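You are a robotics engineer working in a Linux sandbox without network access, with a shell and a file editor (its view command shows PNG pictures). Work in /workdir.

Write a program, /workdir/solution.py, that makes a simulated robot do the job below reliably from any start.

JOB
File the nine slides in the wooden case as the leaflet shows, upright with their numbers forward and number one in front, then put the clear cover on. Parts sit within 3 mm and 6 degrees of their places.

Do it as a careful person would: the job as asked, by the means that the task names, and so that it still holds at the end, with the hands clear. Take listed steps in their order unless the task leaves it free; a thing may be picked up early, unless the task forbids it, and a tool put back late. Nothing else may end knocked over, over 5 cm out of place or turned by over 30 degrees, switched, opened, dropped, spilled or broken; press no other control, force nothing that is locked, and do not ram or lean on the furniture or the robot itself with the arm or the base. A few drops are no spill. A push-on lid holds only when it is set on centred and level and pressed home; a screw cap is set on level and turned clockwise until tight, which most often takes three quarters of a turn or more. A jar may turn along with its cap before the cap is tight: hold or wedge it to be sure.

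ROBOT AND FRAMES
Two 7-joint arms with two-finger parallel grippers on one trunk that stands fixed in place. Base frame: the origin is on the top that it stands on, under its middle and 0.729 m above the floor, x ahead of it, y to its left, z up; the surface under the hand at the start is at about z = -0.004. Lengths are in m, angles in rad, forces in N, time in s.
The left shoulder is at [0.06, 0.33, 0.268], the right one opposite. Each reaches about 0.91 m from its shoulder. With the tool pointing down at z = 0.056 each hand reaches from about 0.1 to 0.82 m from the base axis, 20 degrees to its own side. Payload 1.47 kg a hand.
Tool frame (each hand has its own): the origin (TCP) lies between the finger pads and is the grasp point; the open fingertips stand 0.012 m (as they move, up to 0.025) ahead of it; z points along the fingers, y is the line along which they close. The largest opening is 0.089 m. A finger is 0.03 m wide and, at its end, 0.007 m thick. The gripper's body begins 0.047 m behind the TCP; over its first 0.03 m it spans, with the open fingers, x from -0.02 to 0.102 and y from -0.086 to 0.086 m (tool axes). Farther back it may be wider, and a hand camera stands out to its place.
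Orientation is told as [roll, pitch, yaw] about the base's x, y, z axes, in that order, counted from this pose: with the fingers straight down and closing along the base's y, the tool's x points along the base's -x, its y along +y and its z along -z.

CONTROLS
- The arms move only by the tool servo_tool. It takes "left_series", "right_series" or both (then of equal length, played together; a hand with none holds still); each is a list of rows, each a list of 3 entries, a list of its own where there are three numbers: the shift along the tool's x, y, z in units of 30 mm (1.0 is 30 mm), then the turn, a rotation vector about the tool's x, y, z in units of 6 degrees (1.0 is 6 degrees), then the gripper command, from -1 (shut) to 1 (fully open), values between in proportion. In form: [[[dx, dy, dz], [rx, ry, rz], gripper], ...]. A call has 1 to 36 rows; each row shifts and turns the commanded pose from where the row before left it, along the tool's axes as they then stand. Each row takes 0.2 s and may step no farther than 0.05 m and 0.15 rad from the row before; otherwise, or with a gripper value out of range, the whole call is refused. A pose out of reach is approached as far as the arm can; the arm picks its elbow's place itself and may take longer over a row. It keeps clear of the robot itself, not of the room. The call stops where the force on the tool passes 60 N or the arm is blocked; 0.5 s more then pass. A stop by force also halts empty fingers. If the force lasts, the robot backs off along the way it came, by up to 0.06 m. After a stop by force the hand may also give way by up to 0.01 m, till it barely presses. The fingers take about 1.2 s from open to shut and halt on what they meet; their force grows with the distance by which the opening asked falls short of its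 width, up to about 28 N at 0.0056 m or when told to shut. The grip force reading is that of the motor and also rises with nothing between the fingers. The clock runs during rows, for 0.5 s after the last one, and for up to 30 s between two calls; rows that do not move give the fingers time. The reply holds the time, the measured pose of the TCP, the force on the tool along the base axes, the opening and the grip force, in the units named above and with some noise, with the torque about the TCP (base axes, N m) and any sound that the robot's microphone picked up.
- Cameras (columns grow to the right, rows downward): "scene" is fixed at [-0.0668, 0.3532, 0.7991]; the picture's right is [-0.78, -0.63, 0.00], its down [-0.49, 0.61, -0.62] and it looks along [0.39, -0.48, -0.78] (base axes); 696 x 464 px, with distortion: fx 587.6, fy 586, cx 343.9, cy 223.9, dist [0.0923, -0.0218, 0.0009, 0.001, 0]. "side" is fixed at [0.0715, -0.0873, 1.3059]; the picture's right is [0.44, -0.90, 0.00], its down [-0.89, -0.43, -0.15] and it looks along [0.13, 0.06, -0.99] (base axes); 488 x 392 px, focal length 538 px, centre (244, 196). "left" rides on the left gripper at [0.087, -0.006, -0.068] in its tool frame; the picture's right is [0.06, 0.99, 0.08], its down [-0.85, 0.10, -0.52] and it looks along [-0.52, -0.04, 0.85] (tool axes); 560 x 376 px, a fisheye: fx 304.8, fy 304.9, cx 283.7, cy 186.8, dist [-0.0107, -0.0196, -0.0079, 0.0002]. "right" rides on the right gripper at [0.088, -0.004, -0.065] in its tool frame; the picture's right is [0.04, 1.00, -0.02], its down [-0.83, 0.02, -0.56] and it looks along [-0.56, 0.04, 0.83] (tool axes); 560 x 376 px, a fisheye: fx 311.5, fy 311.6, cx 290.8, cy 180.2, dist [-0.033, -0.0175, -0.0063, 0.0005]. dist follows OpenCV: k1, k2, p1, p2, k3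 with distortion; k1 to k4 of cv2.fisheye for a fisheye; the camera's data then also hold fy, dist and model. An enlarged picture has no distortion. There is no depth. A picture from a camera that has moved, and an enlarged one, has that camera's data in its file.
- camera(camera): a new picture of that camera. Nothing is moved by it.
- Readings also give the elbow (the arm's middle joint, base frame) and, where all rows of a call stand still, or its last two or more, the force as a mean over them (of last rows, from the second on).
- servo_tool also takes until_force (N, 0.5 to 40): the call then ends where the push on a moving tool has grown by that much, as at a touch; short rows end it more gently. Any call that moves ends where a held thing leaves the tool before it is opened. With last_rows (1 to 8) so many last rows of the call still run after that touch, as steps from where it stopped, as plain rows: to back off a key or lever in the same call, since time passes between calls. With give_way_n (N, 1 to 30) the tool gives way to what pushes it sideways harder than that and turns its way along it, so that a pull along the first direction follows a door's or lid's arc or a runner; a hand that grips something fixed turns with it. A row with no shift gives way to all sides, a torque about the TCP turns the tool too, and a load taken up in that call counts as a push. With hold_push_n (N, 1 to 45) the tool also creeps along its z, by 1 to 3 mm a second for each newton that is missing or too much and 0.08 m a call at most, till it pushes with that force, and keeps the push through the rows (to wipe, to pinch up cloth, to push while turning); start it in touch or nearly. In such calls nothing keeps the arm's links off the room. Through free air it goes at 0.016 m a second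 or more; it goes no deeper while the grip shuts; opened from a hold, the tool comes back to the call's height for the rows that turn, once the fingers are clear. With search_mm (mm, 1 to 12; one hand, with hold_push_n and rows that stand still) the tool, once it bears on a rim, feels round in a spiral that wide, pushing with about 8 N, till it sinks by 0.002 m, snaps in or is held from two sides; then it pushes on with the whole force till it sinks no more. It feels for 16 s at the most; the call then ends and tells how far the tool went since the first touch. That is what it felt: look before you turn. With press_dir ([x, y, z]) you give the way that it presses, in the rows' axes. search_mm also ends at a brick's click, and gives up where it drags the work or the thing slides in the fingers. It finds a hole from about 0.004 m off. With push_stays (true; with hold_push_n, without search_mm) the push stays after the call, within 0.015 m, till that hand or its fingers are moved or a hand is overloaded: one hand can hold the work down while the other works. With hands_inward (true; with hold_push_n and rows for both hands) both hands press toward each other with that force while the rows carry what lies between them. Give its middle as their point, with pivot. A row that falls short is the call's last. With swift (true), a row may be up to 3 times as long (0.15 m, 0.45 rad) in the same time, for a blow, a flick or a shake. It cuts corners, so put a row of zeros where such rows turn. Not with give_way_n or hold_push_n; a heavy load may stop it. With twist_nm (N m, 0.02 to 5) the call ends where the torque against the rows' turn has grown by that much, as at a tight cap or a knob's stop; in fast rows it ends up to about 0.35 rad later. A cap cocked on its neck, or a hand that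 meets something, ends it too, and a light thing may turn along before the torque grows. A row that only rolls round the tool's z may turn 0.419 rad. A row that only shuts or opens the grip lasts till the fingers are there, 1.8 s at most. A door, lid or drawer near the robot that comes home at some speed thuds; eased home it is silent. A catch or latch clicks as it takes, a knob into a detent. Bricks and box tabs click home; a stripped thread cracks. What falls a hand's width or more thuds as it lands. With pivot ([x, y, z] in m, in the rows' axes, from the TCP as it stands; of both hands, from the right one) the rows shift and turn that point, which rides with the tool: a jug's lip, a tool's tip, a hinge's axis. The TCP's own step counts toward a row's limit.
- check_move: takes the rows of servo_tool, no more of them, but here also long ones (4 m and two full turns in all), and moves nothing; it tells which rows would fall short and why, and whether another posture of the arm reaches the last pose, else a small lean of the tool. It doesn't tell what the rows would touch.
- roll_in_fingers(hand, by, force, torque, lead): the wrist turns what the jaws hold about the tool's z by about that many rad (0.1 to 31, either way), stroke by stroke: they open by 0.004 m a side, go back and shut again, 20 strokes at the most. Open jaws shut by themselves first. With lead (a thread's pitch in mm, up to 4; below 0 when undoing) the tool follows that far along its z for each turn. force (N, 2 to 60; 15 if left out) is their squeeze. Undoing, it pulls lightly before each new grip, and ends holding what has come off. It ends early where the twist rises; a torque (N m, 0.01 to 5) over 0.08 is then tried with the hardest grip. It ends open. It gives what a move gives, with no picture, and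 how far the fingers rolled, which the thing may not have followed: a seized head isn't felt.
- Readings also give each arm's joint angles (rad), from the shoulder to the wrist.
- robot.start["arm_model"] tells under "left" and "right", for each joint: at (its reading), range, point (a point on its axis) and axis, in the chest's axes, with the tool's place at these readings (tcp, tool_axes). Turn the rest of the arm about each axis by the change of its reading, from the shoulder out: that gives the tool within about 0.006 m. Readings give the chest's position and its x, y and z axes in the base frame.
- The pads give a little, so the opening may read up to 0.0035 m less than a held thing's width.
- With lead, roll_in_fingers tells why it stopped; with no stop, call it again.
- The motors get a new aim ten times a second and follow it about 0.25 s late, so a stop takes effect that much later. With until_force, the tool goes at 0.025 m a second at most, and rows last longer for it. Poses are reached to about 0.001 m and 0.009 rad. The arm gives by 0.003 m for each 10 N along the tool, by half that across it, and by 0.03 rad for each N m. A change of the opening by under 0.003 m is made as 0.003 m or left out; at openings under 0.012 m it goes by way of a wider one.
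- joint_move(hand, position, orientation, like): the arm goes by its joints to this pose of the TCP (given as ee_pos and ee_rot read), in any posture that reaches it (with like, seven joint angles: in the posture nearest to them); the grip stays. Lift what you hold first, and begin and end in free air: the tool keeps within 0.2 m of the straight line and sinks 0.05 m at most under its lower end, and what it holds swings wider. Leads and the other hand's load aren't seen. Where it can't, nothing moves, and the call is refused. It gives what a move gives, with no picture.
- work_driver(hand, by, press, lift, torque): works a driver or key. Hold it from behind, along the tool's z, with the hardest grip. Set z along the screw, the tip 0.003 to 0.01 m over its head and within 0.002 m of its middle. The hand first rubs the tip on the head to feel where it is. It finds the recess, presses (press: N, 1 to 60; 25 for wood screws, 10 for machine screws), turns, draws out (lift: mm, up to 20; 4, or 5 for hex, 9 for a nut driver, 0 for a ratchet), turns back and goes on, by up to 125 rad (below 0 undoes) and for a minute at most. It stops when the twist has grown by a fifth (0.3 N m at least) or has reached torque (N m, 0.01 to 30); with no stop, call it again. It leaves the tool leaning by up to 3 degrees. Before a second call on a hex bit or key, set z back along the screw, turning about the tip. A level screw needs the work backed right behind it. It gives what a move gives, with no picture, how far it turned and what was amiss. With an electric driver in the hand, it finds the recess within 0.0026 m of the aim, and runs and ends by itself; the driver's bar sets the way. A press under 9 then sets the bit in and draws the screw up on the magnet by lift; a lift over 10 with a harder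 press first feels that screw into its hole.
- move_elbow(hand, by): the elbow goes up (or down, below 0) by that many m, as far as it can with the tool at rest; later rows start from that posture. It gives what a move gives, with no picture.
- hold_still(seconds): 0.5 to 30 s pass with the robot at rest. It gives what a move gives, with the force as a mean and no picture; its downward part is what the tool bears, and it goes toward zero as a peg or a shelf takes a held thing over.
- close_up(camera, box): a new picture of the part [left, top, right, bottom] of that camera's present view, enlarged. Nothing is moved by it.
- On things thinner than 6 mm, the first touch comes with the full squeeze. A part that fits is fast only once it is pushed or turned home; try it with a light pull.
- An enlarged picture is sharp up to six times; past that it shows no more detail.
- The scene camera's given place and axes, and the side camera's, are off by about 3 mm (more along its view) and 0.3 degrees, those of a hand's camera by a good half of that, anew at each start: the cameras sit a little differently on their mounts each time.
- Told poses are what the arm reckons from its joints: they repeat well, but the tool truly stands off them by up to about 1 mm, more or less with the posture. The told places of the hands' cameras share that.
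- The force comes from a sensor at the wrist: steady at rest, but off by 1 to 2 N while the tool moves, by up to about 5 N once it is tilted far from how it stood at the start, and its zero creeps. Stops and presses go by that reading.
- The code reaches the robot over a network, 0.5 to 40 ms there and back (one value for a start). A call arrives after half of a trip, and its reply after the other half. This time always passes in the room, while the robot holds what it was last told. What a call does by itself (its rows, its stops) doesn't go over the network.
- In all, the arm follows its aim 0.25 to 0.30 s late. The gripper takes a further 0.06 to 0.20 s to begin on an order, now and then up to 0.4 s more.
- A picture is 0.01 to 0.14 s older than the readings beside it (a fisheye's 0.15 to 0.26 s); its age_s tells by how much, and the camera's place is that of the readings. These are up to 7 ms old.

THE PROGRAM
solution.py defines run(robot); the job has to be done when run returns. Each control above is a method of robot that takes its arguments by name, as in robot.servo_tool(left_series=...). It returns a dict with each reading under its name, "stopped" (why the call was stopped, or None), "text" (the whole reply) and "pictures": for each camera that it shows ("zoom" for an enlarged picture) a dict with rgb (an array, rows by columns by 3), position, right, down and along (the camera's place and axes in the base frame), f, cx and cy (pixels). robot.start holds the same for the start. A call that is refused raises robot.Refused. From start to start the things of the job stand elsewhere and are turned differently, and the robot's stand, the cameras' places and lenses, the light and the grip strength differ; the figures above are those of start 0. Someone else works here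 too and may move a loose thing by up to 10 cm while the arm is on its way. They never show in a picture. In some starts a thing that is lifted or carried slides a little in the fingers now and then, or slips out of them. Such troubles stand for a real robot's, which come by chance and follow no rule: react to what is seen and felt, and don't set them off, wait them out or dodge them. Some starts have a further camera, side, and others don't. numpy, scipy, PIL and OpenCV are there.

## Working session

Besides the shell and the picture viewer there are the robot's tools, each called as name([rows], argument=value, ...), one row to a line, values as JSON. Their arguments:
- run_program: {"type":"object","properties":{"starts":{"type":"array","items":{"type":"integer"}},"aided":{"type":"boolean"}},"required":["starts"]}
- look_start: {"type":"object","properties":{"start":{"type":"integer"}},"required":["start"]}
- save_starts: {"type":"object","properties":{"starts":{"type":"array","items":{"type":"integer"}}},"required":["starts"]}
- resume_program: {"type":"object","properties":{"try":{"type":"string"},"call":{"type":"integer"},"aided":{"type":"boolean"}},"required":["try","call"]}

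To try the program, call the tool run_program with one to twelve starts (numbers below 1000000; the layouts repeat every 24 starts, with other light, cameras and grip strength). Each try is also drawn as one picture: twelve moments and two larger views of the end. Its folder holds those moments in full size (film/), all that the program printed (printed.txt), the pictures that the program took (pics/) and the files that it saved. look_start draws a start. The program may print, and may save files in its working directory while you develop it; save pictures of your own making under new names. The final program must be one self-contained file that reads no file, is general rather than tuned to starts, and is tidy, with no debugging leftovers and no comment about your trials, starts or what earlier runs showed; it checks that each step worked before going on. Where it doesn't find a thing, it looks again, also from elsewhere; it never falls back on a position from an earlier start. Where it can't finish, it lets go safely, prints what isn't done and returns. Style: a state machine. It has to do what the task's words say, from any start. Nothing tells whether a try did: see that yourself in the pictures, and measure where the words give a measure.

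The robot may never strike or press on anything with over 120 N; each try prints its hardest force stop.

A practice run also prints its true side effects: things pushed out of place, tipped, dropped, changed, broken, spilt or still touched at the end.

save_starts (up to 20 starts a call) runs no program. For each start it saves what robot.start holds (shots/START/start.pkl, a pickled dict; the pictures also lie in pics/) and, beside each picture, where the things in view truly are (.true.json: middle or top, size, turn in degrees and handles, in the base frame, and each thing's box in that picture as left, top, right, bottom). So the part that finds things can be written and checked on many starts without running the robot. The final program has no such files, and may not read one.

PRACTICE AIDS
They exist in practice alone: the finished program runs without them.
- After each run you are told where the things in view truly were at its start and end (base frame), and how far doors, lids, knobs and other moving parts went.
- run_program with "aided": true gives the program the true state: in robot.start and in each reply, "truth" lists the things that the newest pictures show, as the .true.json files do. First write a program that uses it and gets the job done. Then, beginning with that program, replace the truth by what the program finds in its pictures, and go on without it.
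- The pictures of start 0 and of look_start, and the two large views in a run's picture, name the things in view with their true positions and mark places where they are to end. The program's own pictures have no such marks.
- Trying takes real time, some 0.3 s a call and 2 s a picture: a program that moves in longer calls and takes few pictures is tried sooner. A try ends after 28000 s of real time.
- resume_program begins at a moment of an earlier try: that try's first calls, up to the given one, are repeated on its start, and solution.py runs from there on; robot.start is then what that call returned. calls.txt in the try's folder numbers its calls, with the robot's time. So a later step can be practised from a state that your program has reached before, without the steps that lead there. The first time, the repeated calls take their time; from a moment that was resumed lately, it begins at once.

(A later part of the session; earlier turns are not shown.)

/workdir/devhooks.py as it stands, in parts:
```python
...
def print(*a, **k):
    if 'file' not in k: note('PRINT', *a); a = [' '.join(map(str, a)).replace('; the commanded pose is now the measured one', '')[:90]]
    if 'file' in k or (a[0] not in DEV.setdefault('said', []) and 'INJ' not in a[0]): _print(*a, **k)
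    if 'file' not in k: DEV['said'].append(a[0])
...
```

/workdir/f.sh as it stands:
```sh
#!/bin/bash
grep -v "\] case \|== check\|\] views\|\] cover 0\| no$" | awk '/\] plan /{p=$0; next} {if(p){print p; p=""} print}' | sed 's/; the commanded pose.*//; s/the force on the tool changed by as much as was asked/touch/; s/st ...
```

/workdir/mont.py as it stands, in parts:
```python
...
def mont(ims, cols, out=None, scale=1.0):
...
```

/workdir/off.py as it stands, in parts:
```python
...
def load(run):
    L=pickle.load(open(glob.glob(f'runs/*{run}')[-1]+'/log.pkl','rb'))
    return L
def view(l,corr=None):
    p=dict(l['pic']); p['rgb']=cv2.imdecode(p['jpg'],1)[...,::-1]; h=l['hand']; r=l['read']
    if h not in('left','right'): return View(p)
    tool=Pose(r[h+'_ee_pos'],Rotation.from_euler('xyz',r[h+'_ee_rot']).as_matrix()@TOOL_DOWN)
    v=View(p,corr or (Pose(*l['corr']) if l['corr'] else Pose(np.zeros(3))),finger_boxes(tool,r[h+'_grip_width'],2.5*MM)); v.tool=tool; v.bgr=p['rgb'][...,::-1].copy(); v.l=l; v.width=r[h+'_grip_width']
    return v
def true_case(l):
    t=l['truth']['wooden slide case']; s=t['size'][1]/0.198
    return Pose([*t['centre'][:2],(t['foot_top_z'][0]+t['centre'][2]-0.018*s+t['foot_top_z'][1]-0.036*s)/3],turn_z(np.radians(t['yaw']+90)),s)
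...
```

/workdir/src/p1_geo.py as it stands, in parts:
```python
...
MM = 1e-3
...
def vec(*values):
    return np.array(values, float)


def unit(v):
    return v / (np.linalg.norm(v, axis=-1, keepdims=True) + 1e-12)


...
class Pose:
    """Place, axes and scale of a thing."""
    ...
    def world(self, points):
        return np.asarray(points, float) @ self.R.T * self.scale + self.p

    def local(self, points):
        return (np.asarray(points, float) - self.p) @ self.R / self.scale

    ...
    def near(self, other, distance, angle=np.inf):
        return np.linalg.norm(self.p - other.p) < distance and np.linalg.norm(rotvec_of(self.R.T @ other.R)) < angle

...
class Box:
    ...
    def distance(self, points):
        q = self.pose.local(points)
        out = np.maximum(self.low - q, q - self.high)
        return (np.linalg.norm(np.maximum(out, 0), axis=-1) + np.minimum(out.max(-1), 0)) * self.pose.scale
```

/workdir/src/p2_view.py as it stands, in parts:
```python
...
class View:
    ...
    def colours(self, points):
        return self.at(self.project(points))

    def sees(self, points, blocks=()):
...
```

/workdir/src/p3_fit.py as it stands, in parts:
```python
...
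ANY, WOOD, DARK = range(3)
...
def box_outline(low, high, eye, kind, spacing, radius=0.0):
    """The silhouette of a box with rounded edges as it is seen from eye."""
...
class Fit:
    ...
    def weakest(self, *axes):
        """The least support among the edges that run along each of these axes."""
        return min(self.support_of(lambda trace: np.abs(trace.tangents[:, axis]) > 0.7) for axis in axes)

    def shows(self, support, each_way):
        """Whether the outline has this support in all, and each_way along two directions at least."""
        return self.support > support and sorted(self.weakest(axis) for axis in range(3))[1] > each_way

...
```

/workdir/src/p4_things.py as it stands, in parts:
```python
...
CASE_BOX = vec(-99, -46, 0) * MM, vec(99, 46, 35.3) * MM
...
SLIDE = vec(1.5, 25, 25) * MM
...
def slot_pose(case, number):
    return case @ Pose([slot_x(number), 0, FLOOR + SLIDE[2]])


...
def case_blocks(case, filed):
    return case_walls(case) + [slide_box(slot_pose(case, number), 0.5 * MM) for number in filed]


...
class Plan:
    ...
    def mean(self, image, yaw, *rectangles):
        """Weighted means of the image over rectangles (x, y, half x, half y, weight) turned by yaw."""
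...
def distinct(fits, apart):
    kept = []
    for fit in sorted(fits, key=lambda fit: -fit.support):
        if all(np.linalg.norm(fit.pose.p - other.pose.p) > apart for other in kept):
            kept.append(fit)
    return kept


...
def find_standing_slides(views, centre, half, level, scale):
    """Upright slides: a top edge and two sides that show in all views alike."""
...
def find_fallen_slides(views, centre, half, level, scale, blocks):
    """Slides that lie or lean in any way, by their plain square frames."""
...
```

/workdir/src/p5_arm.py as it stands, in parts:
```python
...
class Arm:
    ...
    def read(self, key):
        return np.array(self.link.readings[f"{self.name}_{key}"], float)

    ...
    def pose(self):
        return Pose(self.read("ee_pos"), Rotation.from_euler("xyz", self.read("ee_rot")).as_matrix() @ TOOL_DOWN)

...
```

```bash
cd /workdir && echo "## 21"; grep -A75 "INJ 7" runs/019_start21/notes.txt | ./f.sh;  echo "## 10"; grep -A45 "INJ 3" runs/019_start10/notes.txt | ./f.sh
```

```text
## 21
[322] PRINT insert_slide: INJ 7 0.3
[322] == recover t=508 right
[326] == survey t=515 left [ 0.23 0.22 -0. ]
[339] slide 0.694 0.634 seen 1.0 blue(-0.6 1.6 1.1 | -0.3) OK
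[339] slide 0.661 0.6 seen 1.0 white(-0.6 1.1 0.1 | 179.6) OK
[339] slide 0.636 0.628 seen 1.0 orange(-1.0 1.5 1.3 | 178.9) OK
[339] slide 0.543 0.484 seen 1.0 black(-2.0 1.0 1.7 | -105.8) tilt 95/90 OK
[339] slide 0.5 0.487 seen 1.0 green(-1.2 -0.2 2.4 | -6.9) tilt 78/69 OK
[339] == read_slide t=534 left
[339] plan right 1.207 room 2.285 58.554 w 0.049 [-19. -13.37 -0. ] lean 0.1 yaw -3.02
[346] fit [0.37] 0.267 seen 1.0 black(-2.4 1.9 1.8 | -105.8) tilt 95/90
[346] == read_slide t=556 right
[346] plan left 0.685 room 9.947 22.517 w 0.049 [-21.07 0. 5.64] lean 0.052 yaw -3.017
[347] text: right hand out of reach, approached as far as the arm can: row 6 (row 6: the arm is stretched; short by 0.018 m and 0.0 rad)
[351] fit [0.64] 0.535 seen 1.0 green(-3.2 -0.7 2.6 | -8.7) tilt 102/69
[351] label 9 [0.31 0.3 ]
[354] fit [0.63, 0.48] 0.402 seen 1.0 green(-3.6 -0.5 2.0 | -8.2) tilt 102/69
[354] label 8 [0.24 0.23]
[354] == read_slide t=572 left
[354] plan right 1.2 room 26.503 -21.088 w 0.003 [ 0. 0. 30.84] lean 0.004 yaw -1.568
[361] fit [0.32] 0.236 seen 0.713 yellow(45.9 44.2 -0.7 | -24.9) tilt 180/0
[361] == take_slide t=588 right
[361] plan left 1.899 room 9.762 23.206 w 0.049 [-21.07 -0. -5.64] lean 0.062 yaw -3.022
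[374] fit [0.59, 0.46, 0.53] 0.406 seen 1.0 green(-2.8 -0.5 2.5 | -12.5) tilt 100/69
[378] at grip [ 0.3 -0.24 3.94] [ 2.83 1.45 -0.89] -3.612
[379] shut 0.049
[380] == insert_slide t=619 left
[380] == hand_over t=619 left
[380] meeting [0.33 0.1 0.13] 0.003 [ 0. 0. 30.84] [ 0.07 -0.13 -0.01 2.82 1.43 1.18 0.5 ] [ 0.29 -0.02 0.65 2.44 1.23 0.41 2.99]
[388] fit [0.91, 0.84] 0.841 seen 0.707 green(-0.4 0.3 -0.5 | -179.7) tilt 43/137
[388] label 7 [0.22 0.2 ]
[392] at grip [0. 0.42 0.17] [-0.15 -2.25 -2.97] 0.452
[393] shut 0.003
[395] == insert_slide t=640 right
[399] REFUSED joint_move was refused: it found no way there; nothing moved
[399] PRINT insert_slide: joint_move was refused: it found no way there; nothing moved
[399] == recover t=648 right
[401] == insert_slide t=650 right
[403] REFUSED joint_move was refused: it found no way there; nothing moved
[403] PRINT insert_slide: joint_move was refused: it found no way there; nothing moved
[403] == recover t=652 right
[405] == put_back t=654 right
[407] REFUSED joint_move was refused: it found no way there; nothing moved
[407] PRINT put_back: joint_move was refused: it found no way there; nothing moved
[407] == recover t=656 right
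[409] == put_back t=657 right
[411] REFUSED joint_move was refused: it found no way there; nothing moved
[411] PRINT put_back: joint_move was refused: it found no way there; nothing moved
[411] == recover t=659 right
[413] == put_back t=661 right
[415] REFUSED joint_move was refused: it found no way there; nothing moved
[415] PRINT put_back: joint_move was refused: it found no way there; nothing moved
[415] == recover t=663 right
[417] == put_back t=664 right
[419] REFUSED joint_move was refused: it found no way there; nothing moved
[419] PRINT put_back: joint_move was refused: it found no way there; nothing moved
[419] == recover t=666 right
[421] == put_back t=668 right
[423] REFUSED joint_move was refused: it found no way there; nothing moved
[423] PRINT put_back: joint_move was refused: it found no way there; nothing moved
[423] == recover t=670 right
[425] == put_back t=672 right
[427] REFUSED joint_move was refused: it found no way there; nothing moved
[427] PRINT put_back: joint_move was refused: it found no way there; nothing moved
[427] == recover t=673 right
[429] == put_back t=675 right
[431] REFUSED joint_move was refused: it found no way there; nothing moved
[431] PRINT put_back: joint_move was refused: it found no way there; nothing moved
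[431] == recover t=677 right
## 10
[491] PRINT insert_slide: INJ 3 0.5
[491] == recover t=736 left
[493] == survey t=738 left [ 0.25 -0.03 0. ]
[506] slide 0.751 0.721 seen 1.0 blue(-1.3 -0.1 -1.0 | 0.5) tilt 180/180 OK
[506] slide 0.498 0.387 seen 0.796 orange(-4.7 2.0 28.9 | 179.9) tilt 91/0 OK
[506] == read_slide t=757 left
[506] plan right -0.027 room 10.423 114.122 w 0.003 [ 0. -30.27 0. ] lean 0.015 yaw -1.677
[511] fit [0.43] 0.38 seen 0.862 orange(-5.2 4.1 27.6 | -179.5) tilt 89/0
[511] == read_slide t=771 right
[511] plan left -0.043 room 32.11 140.488 w 0.003 [ 0. -0. -30.27] lean 0.005 yaw 1.492
[516] fit [0.8] 0.757 seen 0.908 blue(-0.8 -0.6 -0.1 | 0.5) tilt 180/180
[516] label 3 [0.95 0.78]
[516] == take_slide t=781 left
[516] plan left 1.152 room 32.159 140.211 w 0.003 [ 0. -0. -30.27] lean 0.001 yaw 1.493
[525] fit [0.76, 0.77, 0.77] 0.739 seen 0.92 blue(-0.8 -0.7 0.2 | -179.3) tilt 179/180
[529] at grip [-0.82 -0.28 0.68] [-4.81 1.48 1.58] 1.1
[530] shut 0.003
[531] == insert_slide t=801 left
[531] == hand_over t=801 left
[531] PRINT hand_over: the other hand cannot take the slide
[531] == recover t=801 left
[533] == insert_slide t=817 left
[533] == hand_over t=817 left
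[533] PRINT hand_over: the other hand cannot take the slide
[533] == recover t=817 left
[535] == put_back t=833 left
[539] == survey t=841 left [0.26 0.08 0. ]
[552] slide 0.723 0.696 seen 1.0 blue(-0.6 -0.5 -0.8 | -179.2) tilt 179/180 OK
[552] == read_slide t=861 left
[552] plan left -0.037 room 32.057 140.258 w 0.003 [ 0. -0. -30.27] lean 0.009 yaw 1.498
[555] fit [0.81] 0.762 seen 0.879 blue(0.0 -0.5 -0.5 | -179.5) tilt 180/180
[555] label 3 [0.95 0.78]
[555] == take_slide t=870 left
[555] plan left 1.16 room 32.082 139.794 w 0.003 [ 0. -0. -30.27] lean 0.006 yaw 1.492
[564] fit [0.82, 0.76, 0.8] 0.759 seen 0.92 blue(-0.5 -0.5 -0.4 | -179.8) tilt 179/180
[568] at grip [-0.18 0.5 -0.66] [-3.53 -0.17 0.74] 0.852
```

```bash
cd /workdir && cat mont.py | head -20; cat > show.py <<'E'
exec(open('off.py').read())
ims=[]
for a in sys.argv[2:]:
    run,ns=a.split(':'); L={l['n']:l for l in load(run)}
    for n in ns.split(','): ims.append(view(L[int(n)]).bgr)
H=300; ims=[cv2.resize(i,(int(i.shape[1]*H/i.shape[0]),H),interpolation=cv2.INTER_AREA)[:,:420] for i in ims]
ims=[np.pad(i,((0,0),(0,420-i.shape[1]),(0,0))) for i in ims]
while len(ims)%4: ims.append(ims[0]*0)
cv2.imwrite(sys.argv[1],np.vstack([np.hstack(ims[i:i+4]) for i in range(0,len(ims),4)]))
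E
python3 show.py v/a1.png 019_start33:401,404,413,427 019_start21:346,351,354,388; sed -n 395,400p runs/019_start21/calls.txt | cut -c1-330
```

```text
import sys, cv2, numpy as np
def mont(ims, cols, out=None, scale=1.0):
    ims=[cv2.imread(i) if isinstance(i,str) else i for i in ims]
    ims=[cv2.cvtColor(i,cv2.COLOR_GRAY2BGR) if i.ndim==2 else i for i in ims]
    h=max(i.shape[0] for i in ims); w=max(i.shape[1] for i in ims)
    rows=(len(ims)+cols-1)//cols
    M=np.zeros((rows*h,cols*w,3),np.uint8)
    for k,i in enumerate(ims):
        M[k//cols*h:k//cols*h+i.shape[0],k%cols*w:k%cols*w+i.shape[1]]=i
    if scale!=1: M=cv2.resize(M,None,fx=scale,fy=scale,interpolation=cv2.INTER_AREA if scale<1 else cv2.INTER_CUBIC)
    if out: cv2.imwrite(out,M)
    return M
if __name__=='__main__':
    mont(sys.argv[4:],int(sys.argv[2]),sys.argv[1],float(sys.argv[3]))
395 640.2 s servo_tool
396 641.8 s servo_tool
397 645.6 s joint_move
398 648.4 s servo_tool
399 649.4 s hold_still
400 650.2 s servo_tool
```

View /workdir/v/a1.png

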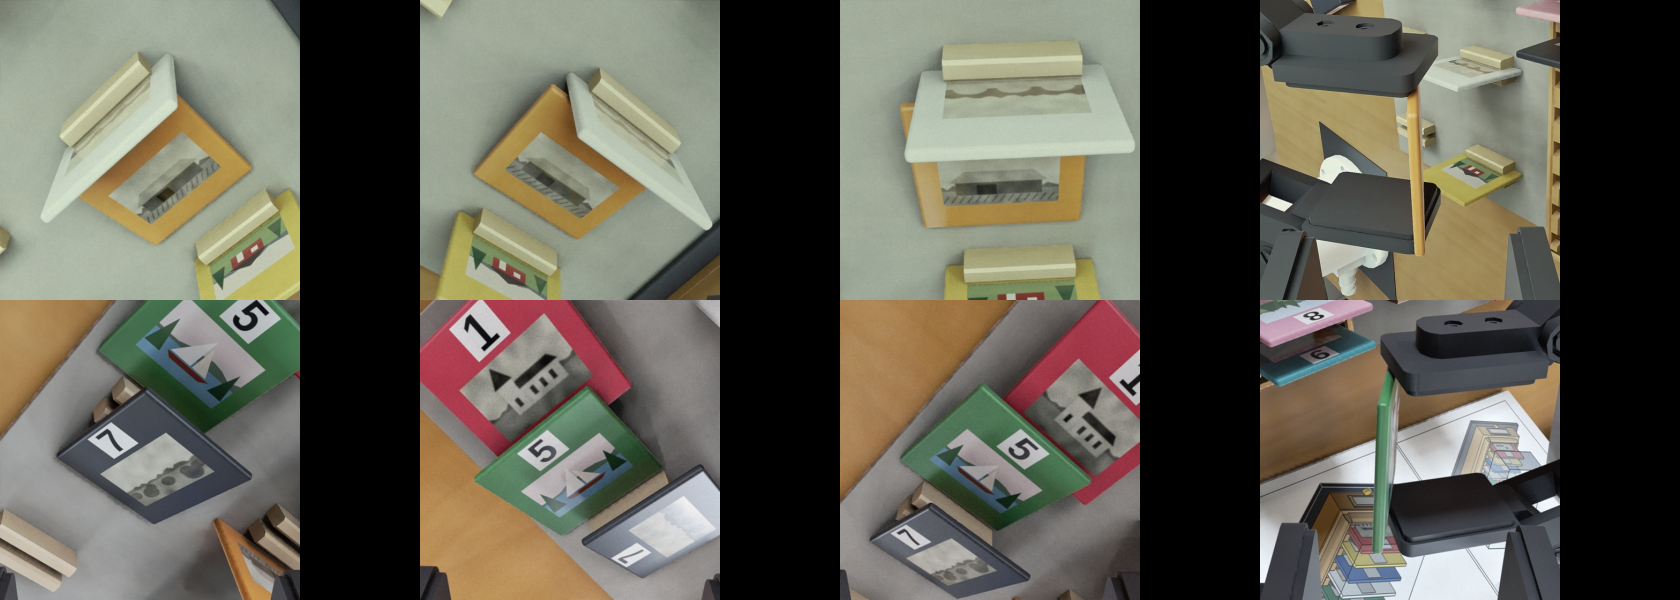

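```bash
cd /workdir && for s in 25 32 47; do echo "## $s"; cat runs/019_start$s/notes.txt | ./f.sh | grep -v "\] stop in" | grep -B4 "did not get hold" | grep -v "PRINT\|== "; done; echo; cat runs/019_start47/notes.txt | ./f.sh | grep -B22 -A12 "9 does not stand"
```

```text
## 25
[301] plan right 2.587 room 0.788 57.493 w 0.048 [-19.05 -0. -13.39] lean 0.355 yaw -1.58
[302] text: left hand out of reach, approached as far as the arm can: row 5 (row 5: the arm is stretched; short by 0.036 m and 0.0 rad)
[312] fit [0.85, 0.84, 0.78] 0.736 seen 1.0 pink(-0.1 -0.4 0.3 | -179.7) tilt 124/123
[317] at grip [-0.24 -0.72 -2.78] [ 3.77 -4.54 -1.78] 2.818
--
[321] plan right 3.541 room 0.443 58.824 w 0.048 [-21.86 0. -24. ] lean 0.59 yaw -1.566
[330] fit [0.84, 0.68, 0.83] 0.666 seen 1.0 pink(-0.2 -0.4 0.3 | -179.6) tilt 123/123
[335] at grip [ 0.25 0.45 -1.65] [3.6 4.1 5.6] 1.674
[336] shut 0.0
--
[355] plan right 5.276 room -2.501 56.851 w 0.048 [-21.12 -0. -5.66] lean 0.319 yaw 1.575
[368] fit [0.7, 0.66, 0.59] 0.54 seen 1.0 pink(-0.1 -0.3 -0.3 | -179.6) tilt 119/117
[372] at grip [ -5.56 -0.94 -29.2 ] [-12.89 -2.02 4.45] 29.678
## 32
[265] plan right 3.216 room 41.908 -14.889 w 0.047 [-17.95 25.1 -0. ] lean 0.04 yaw 0.04
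[276] fit [0.65, 0.68, 0.55] 0.569 seen 0.898 yellow(129.7 63.7 7.5 | -6.0) tilt 90/0
[280] at grip [-0.31 -0.08 0.25] [ 0.9 -0.76 -0.35] 0.41
[281] shut 0.0
--
[374] plan left 1.916 room 4.833 86.157 w 0.047 [-21.3 -5.71 0. ] lean 0.004 yaw 2.219
[383] fit [0.81, 0.76, 0.75] 0.689 seen 1.0 black(0.0 -0.1 0.1 | -89.1) tilt 90/90
[388] at grip [-0.28 0.73 -2.86] [-1.27 0.8 2.16] 2.905
--
[616] plan left 2.368 room 4.562 8.783 w 0.047 [ 15.09 -0. -28.89] lean 0.104 yaw -0.223
[625] fit [0.73, 0.72, 0.78] 0.703 seen 1.0 blue(1.0 -0.1 0.1 | -166.5) tilt 100/98
[630] at grip [ 0.13 -0.65 -4.24] [-9.43 -2.84 -2.2 ] 4.267
## 47
[687] plan left 1.909 room 7.128 98.54 w 0.048 [-21.16 -0. -5.67] lean 0.103 yaw 2.003
[696] fit [0.78, 0.71, 0.69] 0.697 seen 1.0 red(-0.3 0.9 0.7 | 164.3) tilt 100/98
[701] at grip [ 0.35 -0.84 -7.18] [-0.69 0.65 1.06] 7.221

[149] label 7 [0.24 0.2 ]
[149] == read_slide t=210 left
[149] plan left -0.042 room 32.592 101.766 w 0.003 [ 0. 0. 30.52] lean 0.005 yaw 1.668
[152] fit [0.55] 0.461 seen 0.736 pink(0.4 0.3 1.9 | -179.5)
[152] label 8 [0.95 0.84]
[152] == take_slide t=213 left
[152] plan left 2.212 room 2.433 54.98 w 0.048 [-21.16 -0. -5.67] lean 0.269 yaw 1.671
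[161] fit [0.73, 0.78, 0.79] 0.763 seen 0.82 teal(0.7 0.6 0.5 | 0.6) tilt 120/121
[165] at grip [0.93 0.11 3.74] [ 4.41 -4.81 -3.82] -3.026
[166] shut 0.048
[167] == insert_slide t=236 left
[167] == hand_over t=236 left
[167] meeting [0.33 0.04 0.13] 0.003 [ 0. 0. 30.52] [ 0.49 -0.27 -0.01 2.77 1.48 0.79 0.84] [ 1.85 -0.35 -1.09 2.64 1.5 0.36 2.45]
[177] fit [0.81, 0.84] 0.809 seen 0.685 teal(0.2 -0.8 0.7 | -179.9) tilt 54/54
[181] at grip [-0.1 -0.04 -0.06] [ 6.42 -0.4 -3.61] 0.125
[182] shut 0.003
[184] == insert_slide t=263 right
[189] held hover w 0.0032 teal(35.3 7.2 -19.9 | -84.9) tilt 0/54
[192] in [-0.14 0.62 -1.46] [ 0.6 0.5 -0.7] 2.832
[198] check 0.853 0.743 [-0.18 -0.22 -1.12] teal(1.0 0.2 0.2 | 179.8)
[203] check 0.825 0.779 [-0.28 -0.53 -0.5 ] teal(0.9 -0.1 0.8 | 179.5)
[206] check 0.866 0.784 [-0.33 -0.51 -0.18] teal(0.9 -0.1 1.2 | 179.5)
[206] PRINT check_slide: slide 9 does not stand in its slot
[206] == recover t=296 right
[209] == survey t=301 left [0.36 0.05 0. ]
[222] slide 0.699 0.644 seen 0.771 teal(1.3 0.7 0.7 | 179.6) OK
[222] slide 0.645 0.631 seen 1.0 orange(0.6 1.6 0.7 | 179.6) OK
[222] slide 0.583 0.473 seen 0.767 teal(-27.9 19.2 -1.3 | -90.6) tilt 90/0 OK
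[222] slide 0.531 0.46 seen 1.0 pink(0.1 1.3 0.9 | -179.3) OK
[222] slide 0.525 0.28 seen 0.742 teal(12.0 3.5 -6.3 | 179.5) tilt 163/0 OK
[222] == read_slide t=321 left
[222] plan left 0.012 room 6.655 73.29 w 0.003 [ 0. -30.52 0. ] lean 0.011 yaw 0.094
[225] fit [0.27] 0.229 seen 0.339 teal(-26.2 19.5 -0.9 | -90.5) tilt 179/0
[225] == read_slide t=331 left
[225] plan left 0.616 room 3.152 54.361 w 0.048 [ 0. 0. 31.9] lean 0.014 yaw 0.098
```

```bash
cd /workdir && python3 show.py v/a2.png 019_start25:312,368 019_start32:276,383,625 019_start47:696,161,149; cat runs/019_start47/notes.txt | ./f.sh | grep -A16 "INJ 9"
```

```text
[128] PRINT insert_slide: INJ 9 0.5
[128] == recover t=175 left
[130] == survey t=177 left [0.29 0.08 0. ]
[143] slide 0.737 0.723 seen 0.818 teal(0.8 0.5 0.3 | 0.9) tilt 120/121 OK
[143] slide 0.72 0.709 seen 1.0 orange(0.9 1.2 1.6 | 179.4) OK
[143] slide 0.664 0.601 seen 0.994 white(0.7 1.5 1.2 | 0.1) OK
[143] slide 0.664 0.608 seen 0.996 red(-0.1 1.3 0.6 | 0.2) OK
[143] slide 0.602 0.543 seen 1.0 pink(0.1 0.5 1.0 | -179.8) OK
[143] == read_slide t=195 left
[143] plan left 1.017 room 2.406 54.742 w 0.048 [-21.16 -0. -5.67] lean 0.27 yaw 1.672
[146] fit [0.81] 0.782 seen 0.816 teal(0.8 0.7 1.2 | -0.5) tilt 120/121
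[146] label 7 [0.24 0.2 ]
[149] fit [0.76, 0.73] 0.73 seen 0.816 teal(0.9 0.7 0.8 | 0.9) tilt 120/121
[149] label 7 [0.24 0.2 ]
[149] == read_slide t=210 left
[149] plan left -0.042 room 32.592 101.766 w 0.003 [ 0. 0. 30.52] lean 0.005 yaw 1.668
[152] fit [0.55] 0.461 seen 0.736 pink(0.4 0.3 1.9 | -179.5)
```

View /workdir/v/a2.png

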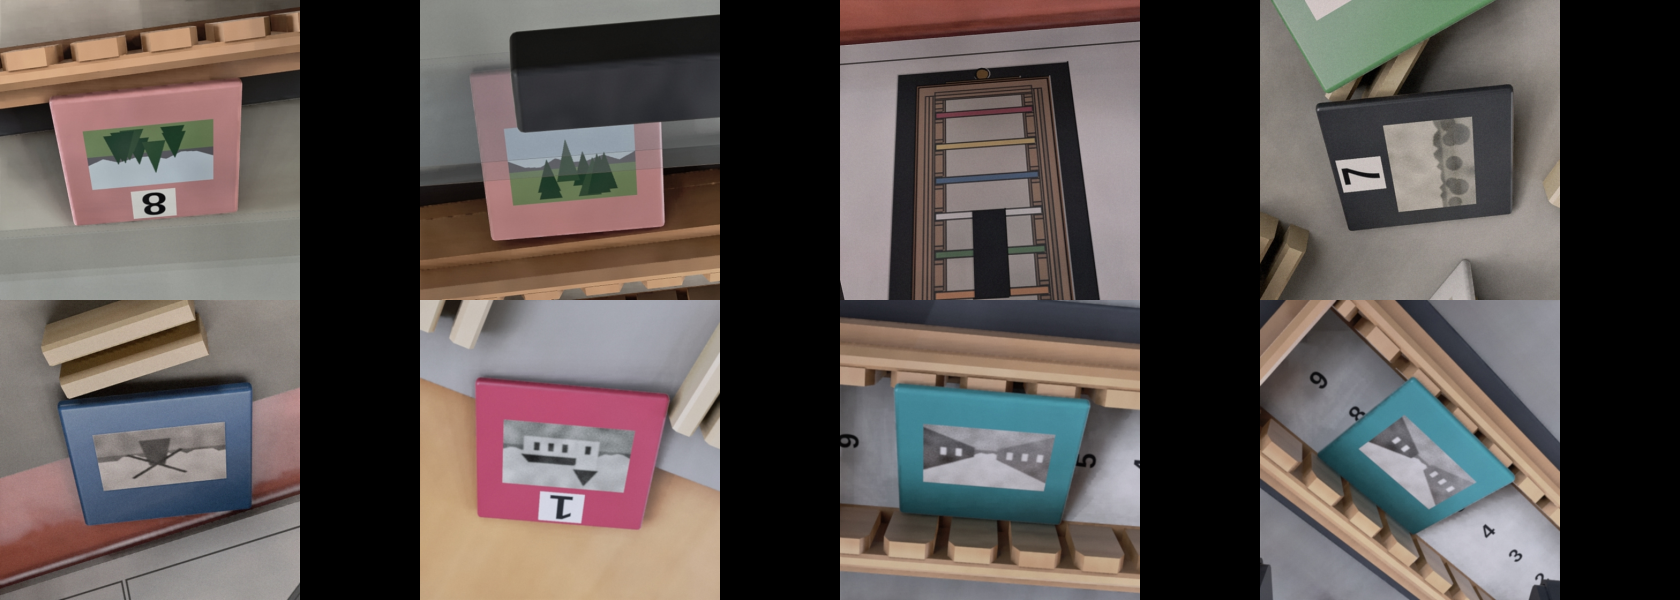

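```bash
cd /workdir && for s in 25 10 47; do echo "## $s"; grep -A24 "INJ cover" runs/019_start$s/notes.txt | grep -v "views\|plan" | cut -c1-130 | head -12; done; python3 - <<'E'
exec(open('off.py').read())
for r in ('019_start25','019_start10','019_start47'):
    L=load(r); n=int([l for l in open(f'runs/{r}/notes.txt') if 'INJ cover' in l][0].split(']')[0][1:])
    print(r,[l['n'] for l in L if l['n']>n][:6], [l for l in L if l['n']>n][2]['truth']['clear slide cover'])
E
```

```text
## 25
[931] PRINT put_cover: INJ cover 0.6
[931] == recover  t=1410 right
[933] == survey  t=1412 right [ 0.3  -0.07  0.  ]
[946] cover 0.405 err(56.7 118.3 1.5 | 89.5) tilt 0.0/155
[948] == survey  t=1436 left [0.3  0.14 0.  ]
[961] cover 0.606 err(-13.8 139.6 -4.8 | -1.3) tilt 0.0/155
[961] == take_cover  t=1456 left
[970] fit [0.06, 0.55, 0.66] 0.133 seen 0.203 err(-15.9 137.7 -14.1 | -1.4) tilt 1.9/155
[970] PRINT take_cover: it is no longer where it was
[970] == recover  t=1468 left
[971] == survey  t=1469 left [ 0.29 -0.01  0.  ]
[984] cover 0.341 err(-35.8 119.5 1.5 | 89.0) tilt 0.0/155
## 10
[882] PRINT put_cover: INJ cover 0.6
[882] == recover  t=1500 right
[884] == survey  t=1502 right [ 0.29 -0.12  0.01]
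[899] cover 0.241 err(128.3 -30.2 -1.4 | -81.9) tilt 0.0/155
[901] == survey  t=1530 left [0.29 0.08 0.01]
[914] cover 0.208 err(151.1 242.5 1.9 | 69.3) tilt 0.0/155
[916] == survey  t=1554 right [ 0.29 -0.24  0.01]
[929] cover 0.474 err(33.4 133.0 -5.5 | 5.6) tilt 0.0/155
[931] == survey  t=1578 left [ 0.29 -0.08  0.01]
[944] cover 0.247 err(-49.5 153.9 3.7 | 86.7) tilt 0.0/155
[944] == survey  t=1601 left [0.29 0.22 0.01]
[957] cover 0.203 err(-22.3 345.7 -2.6 | -84.7) tilt 0.0/155
## 47
[772] PRINT put_cover: INJ cover 0.5
[772] == recover  t=1130 right
[774] == survey  t=1132 right [ 0.3  -0.03  0.  ]
[787] cover 0.881 err(0.5 0.2 0.4 | -0.7) tilt 0.0/0
[787] == take_cover  t=1153 right
[796] fit [0.86, 0.87, 0.86] 0.76 seen 1.0 err(0.3 0.6 1.8 | -0.6) tilt 0.7/0
[800] at grip [-0.12  0.43 -0.37] [1.85 1.67 3.13] 0.581
[801] shut 0.066
[802] == put_cover  t=1173 right
[805] case 0.658 0.673 0.457 [-1.04 -0.49  0.  ] err(-0.4 -0.3 0.5 | 0.4) s 0.9618/0.9545
[805] held hover w 0.0656 err(0.3 0.3 1.1 | -0.3) tilt 0.2/0
[807]    stopped: servo_tool stopped in row 13 (right hand): the force on the tool changed by as much as was asked; the commanded 
019_start25 [936, 941, 946, 951, 956, 961] {'name': 'clear slide cover', 'centre': [0.308, -0.145, 0.029], 'size': [0.066, 0.173, 0.052], 'yaw': -85.0, 'tilt': 155, 'foot_top_z': [-0.008, 0.067], 'n': 946}
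019_start10 [889, 894, 899, 904, 909, 914] {'name': 'clear slide cover', 'centre': [0.277, -0.234, 0.031], 'size': [0.065, 0.17, 0.051], 'yaw': -101.0, 'tilt': 155, 'foot_top_z': [-0.006, 0.068], 'n': 899}
019_start47 [777, 782, 787, 790, 793, 796] {'name': 'clear slide cover', 'centre': [0.306, -0.048, 0.029], 'size': [0.066, 0.171, 0.052], 'yaw': 91.0, 'tilt': 0, 'foot_top_z': [0.004, 0.055], 'n': 787}
```

```bash
cd /workdir && python3 - <<'E'
exec(open('off.py').read())
ims=[]
for r,ns in (('019_start25',(936,941,946)),('019_start10',(919,924,929))):
    L={l['n']:l for l in load(r)}
    ims+=[view(L[min(L,key=lambda k:abs(k-n))]).bgr for n in ns]
print([i.shape for i in ims]); mont(ims,3,'v/a3.png',0.8)
E
```

```text
[(560, 560, 3), (560, 560, 3), (560, 560, 3), (560, 560, 3), (560, 560, 3), (560, 560, 3)]
```

View /workdir/v/a3.png

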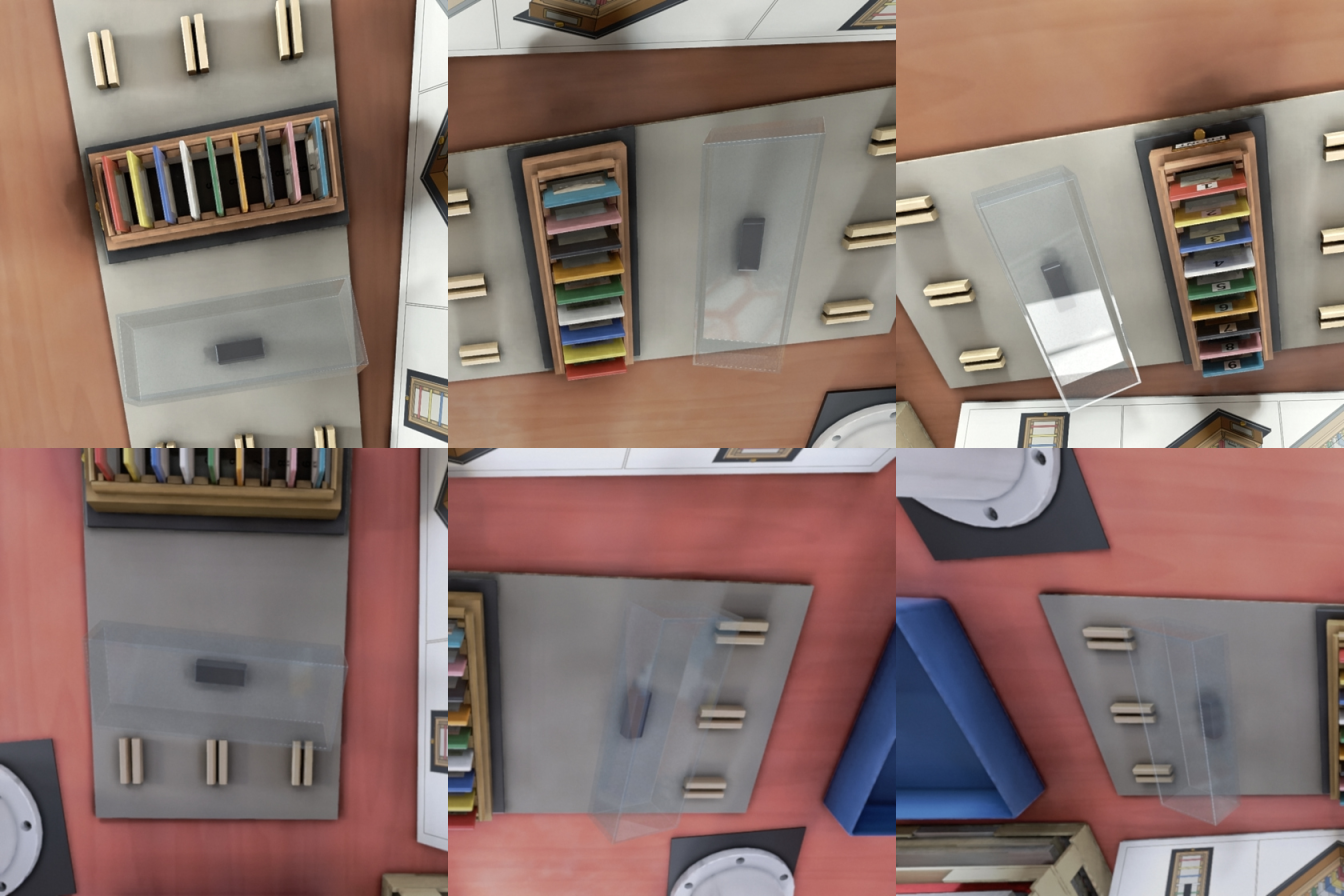

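```bash
cd /workdir && cat > t9.py <<'E'
exec(open('off.py').read())
import re
note=lambda *a:None
def surveys(run):
    L=load(run); N=open(f'runs/{run}/notes.txt').read().split('\n'); filed=[]
    for i,l in enumerate(N):
        if '] check ' in l and i+1<len(N) and '] label' in N[i+1] and 'PRINT' not in N[i+2] and 'check' not in N[i+2]: filed=filed+[int(N[i+1].split()[2])]
        if '== survey' in l:
            n=int(l.split(']')[0][1:]); c=np.array(l.split('[')[2].split(']')[0].split(),float)
            m=[int(k.split(']')[0][1:]) for k in N[i:] if '] views' in k]
            if not m: continue
            ls=[k for k in L if n<k['n']<=m[0]]
            if len(ls)>1 and n>80: yield n,c,ls,filed
if __name__=='__main__':
  out=[]
  for run in sys.argv[2:]:
    k=0
    for n,c,ls,filed in surveys(run):
        if len(set(filed))>=9 or k>=8: continue
        k+=1
        views=[view(l) for l in ls]; case=true_case(ls[-1]); c[2]=case.p[2]; area=views,c,0.15,case.p[2],case.scale
        blocks=case_blocks(case,filed)
        fits=[f for f in find_standing_slides(*area) if Box(case,*CASE_BOX).distance(f.pose.p)>0]+find_fallen_slides(*area,blocks)
        T={a:t for a,t in ls[-1]['truth'].items() if a.endswith('lecture slide')}
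        for f in distinct([f for f in fits if f.seen>0.3 and f.shows(0.42,0.25)],8*MM):
            a=min(T,key=lambda a:np.linalg.norm(T[a]['centre']-f.pose.p)); d=np.linalg.norm(T[a]['centre']-f.pose.p)
            out.append(dict(run=run,n=n,ns=[l['n'] for l in ls],filed=filed,p=f.pose.p,R=f.pose.R,s=f.pose.scale,support=f.support,weak=f.weakest(1,2),name=a,d=d,tilt=T[a]['tilt']))
  pickle.dump(out,open(sys.argv[1],'wb'))
E
(time python3 t9.py v/g1.pkl 019_start25 019_start32 019_start21 016_start2) 2>&1 | tail -4 & (time python3 t9.py v/g2.pkl 019_start33 019_start47 019_start10 018_start35 018_start43) 2>&1 | tail -4; wait
```

```text
real	3m2.548s
user	2m55.637s
sys	0m1.378s

real	3m16.421s
user	3m18.875s
sys	0m2.055s
```

```bash
cd /workdir && cat > t10.py <<'E'
exec(open('off.py').read())
D=pickle.load(open('v/g1.pkl','rb'))+pickle.load(open('v/g2.pkl','rb'))
def breaks(pose,view,blocks,th):
    way=unit(pose.local(view.eye)); face=vec(np.sign(way[0])*SLIDE[0],0,0); size=vec(0,21,21)*MM
    rows=box_outline(face-size,face+size,100*face,ANY,2*MM)
    rows=rows[(rows[:,2]<20*MM)|(np.abs(rows[:,1])>11*MM)]
    rows=rows[view.sees(pose.world(rows[:,:3]),blocks)]
    if abs(way[0])<0.25 or len(rows)<10: return np.nan
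    a,b=(view.colours(pose.world(rows[:,:3]+s*MM*rows[:,3:6])) for s in (-1,1))
    return (np.linalg.norm(a-b,axis=-1)/(0.5+a.mean(-1))>th).mean()
C={}; R=[]
for d in D:
    if d['run'] not in C: C={d['run']:{l['n']:l for l in load(d['run'])}}
    ls=[C[d['run']][n] for n in d['ns']]; vs=[view(l) for l in ls]; pose=Pose(d['p'],d['R'],d['s']); case=true_case(ls[-1])
    bl=case_blocks(case,[n for n in d['filed'] if not slot_pose(case,n).near(pose,0.004)])
    b=[breaks(pose,v,bl,0.1) for v in vs]; d['b']=b; d['own']=np.degrees(np.arccos(pose.R[2,2]))
    R.append([d['d']<0.005,d['tilt']>10,d['support'],d['weak'],np.nanmin(b+[9]),np.nanmax(b+[-9])])
R=np.array(R,float)
for name,m in (('real standing',(R[:,0]>0)&(R[:,1]==0)),('real fallen',(R[:,0]>0)&(R[:,1]>0)),('ghost',(R[:,0]==0)&(R[:,2]>0.48)&(R[:,3]>0.3))):
    r=R[m]; print(name,len(r),'no face',(r[:,4]==9).sum()); r=r[r[:,4]<9]; print(np.percentile(r[:,2:],[0,5,25,50,75,95,100],axis=0).T)
for d in D:
    if d['d']<0.005 and d['tilt']>10 and (abs(d['own']-d['tilt'])>5 or np.nanmin(d['b'])>0.06): print(d['run'],d['n'],d['name'][:6],'%.2f %.1f %.0f/%d'%(d['support'],d['d']*1e3,d['own'],d['tilt']),np.array(d['b']))
E
python3 t10.py 2>&1 | grep -v Warn
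```

```text
real standing 85 no face 0
[[0.42 0.49 0.62 0.67 0.72 0.78 0.84]
 [0.34 0.38 0.57 0.62 0.68 0.76 0.83]
 [0.   0.   0.   0.04 0.07 0.14 0.27]
 [0.   0.   0.05 0.07 0.1  0.24 0.47]]
real fallen 45 no face 0
[[0.51 0.6  0.69 0.72 0.78 0.81 0.83]
 [0.39 0.55 0.64 0.69 0.73 0.79 0.8 ]
 [0.   0.   0.   0.   0.   0.05 0.18]
 [0.   0.   0.   0.   0.05 0.09 0.21]]
ghost 99 no face 4
[[0.48 0.49 0.5  0.54 0.59 0.64 0.78]
 [0.3  0.35 0.39 0.44 0.49 0.54 0.65]
 [0.   0.   0.11 0.16 0.23 0.36 0.46]
 [0.03 0.1  0.2  0.32 0.4  0.48 0.61]]
019_start21 326 red le 0.51 2.4 88/88 [0.21 0.21 0.18]
019_start33 102 teal l 0.67 0.8 89/90 [nan nan 0.1]
```

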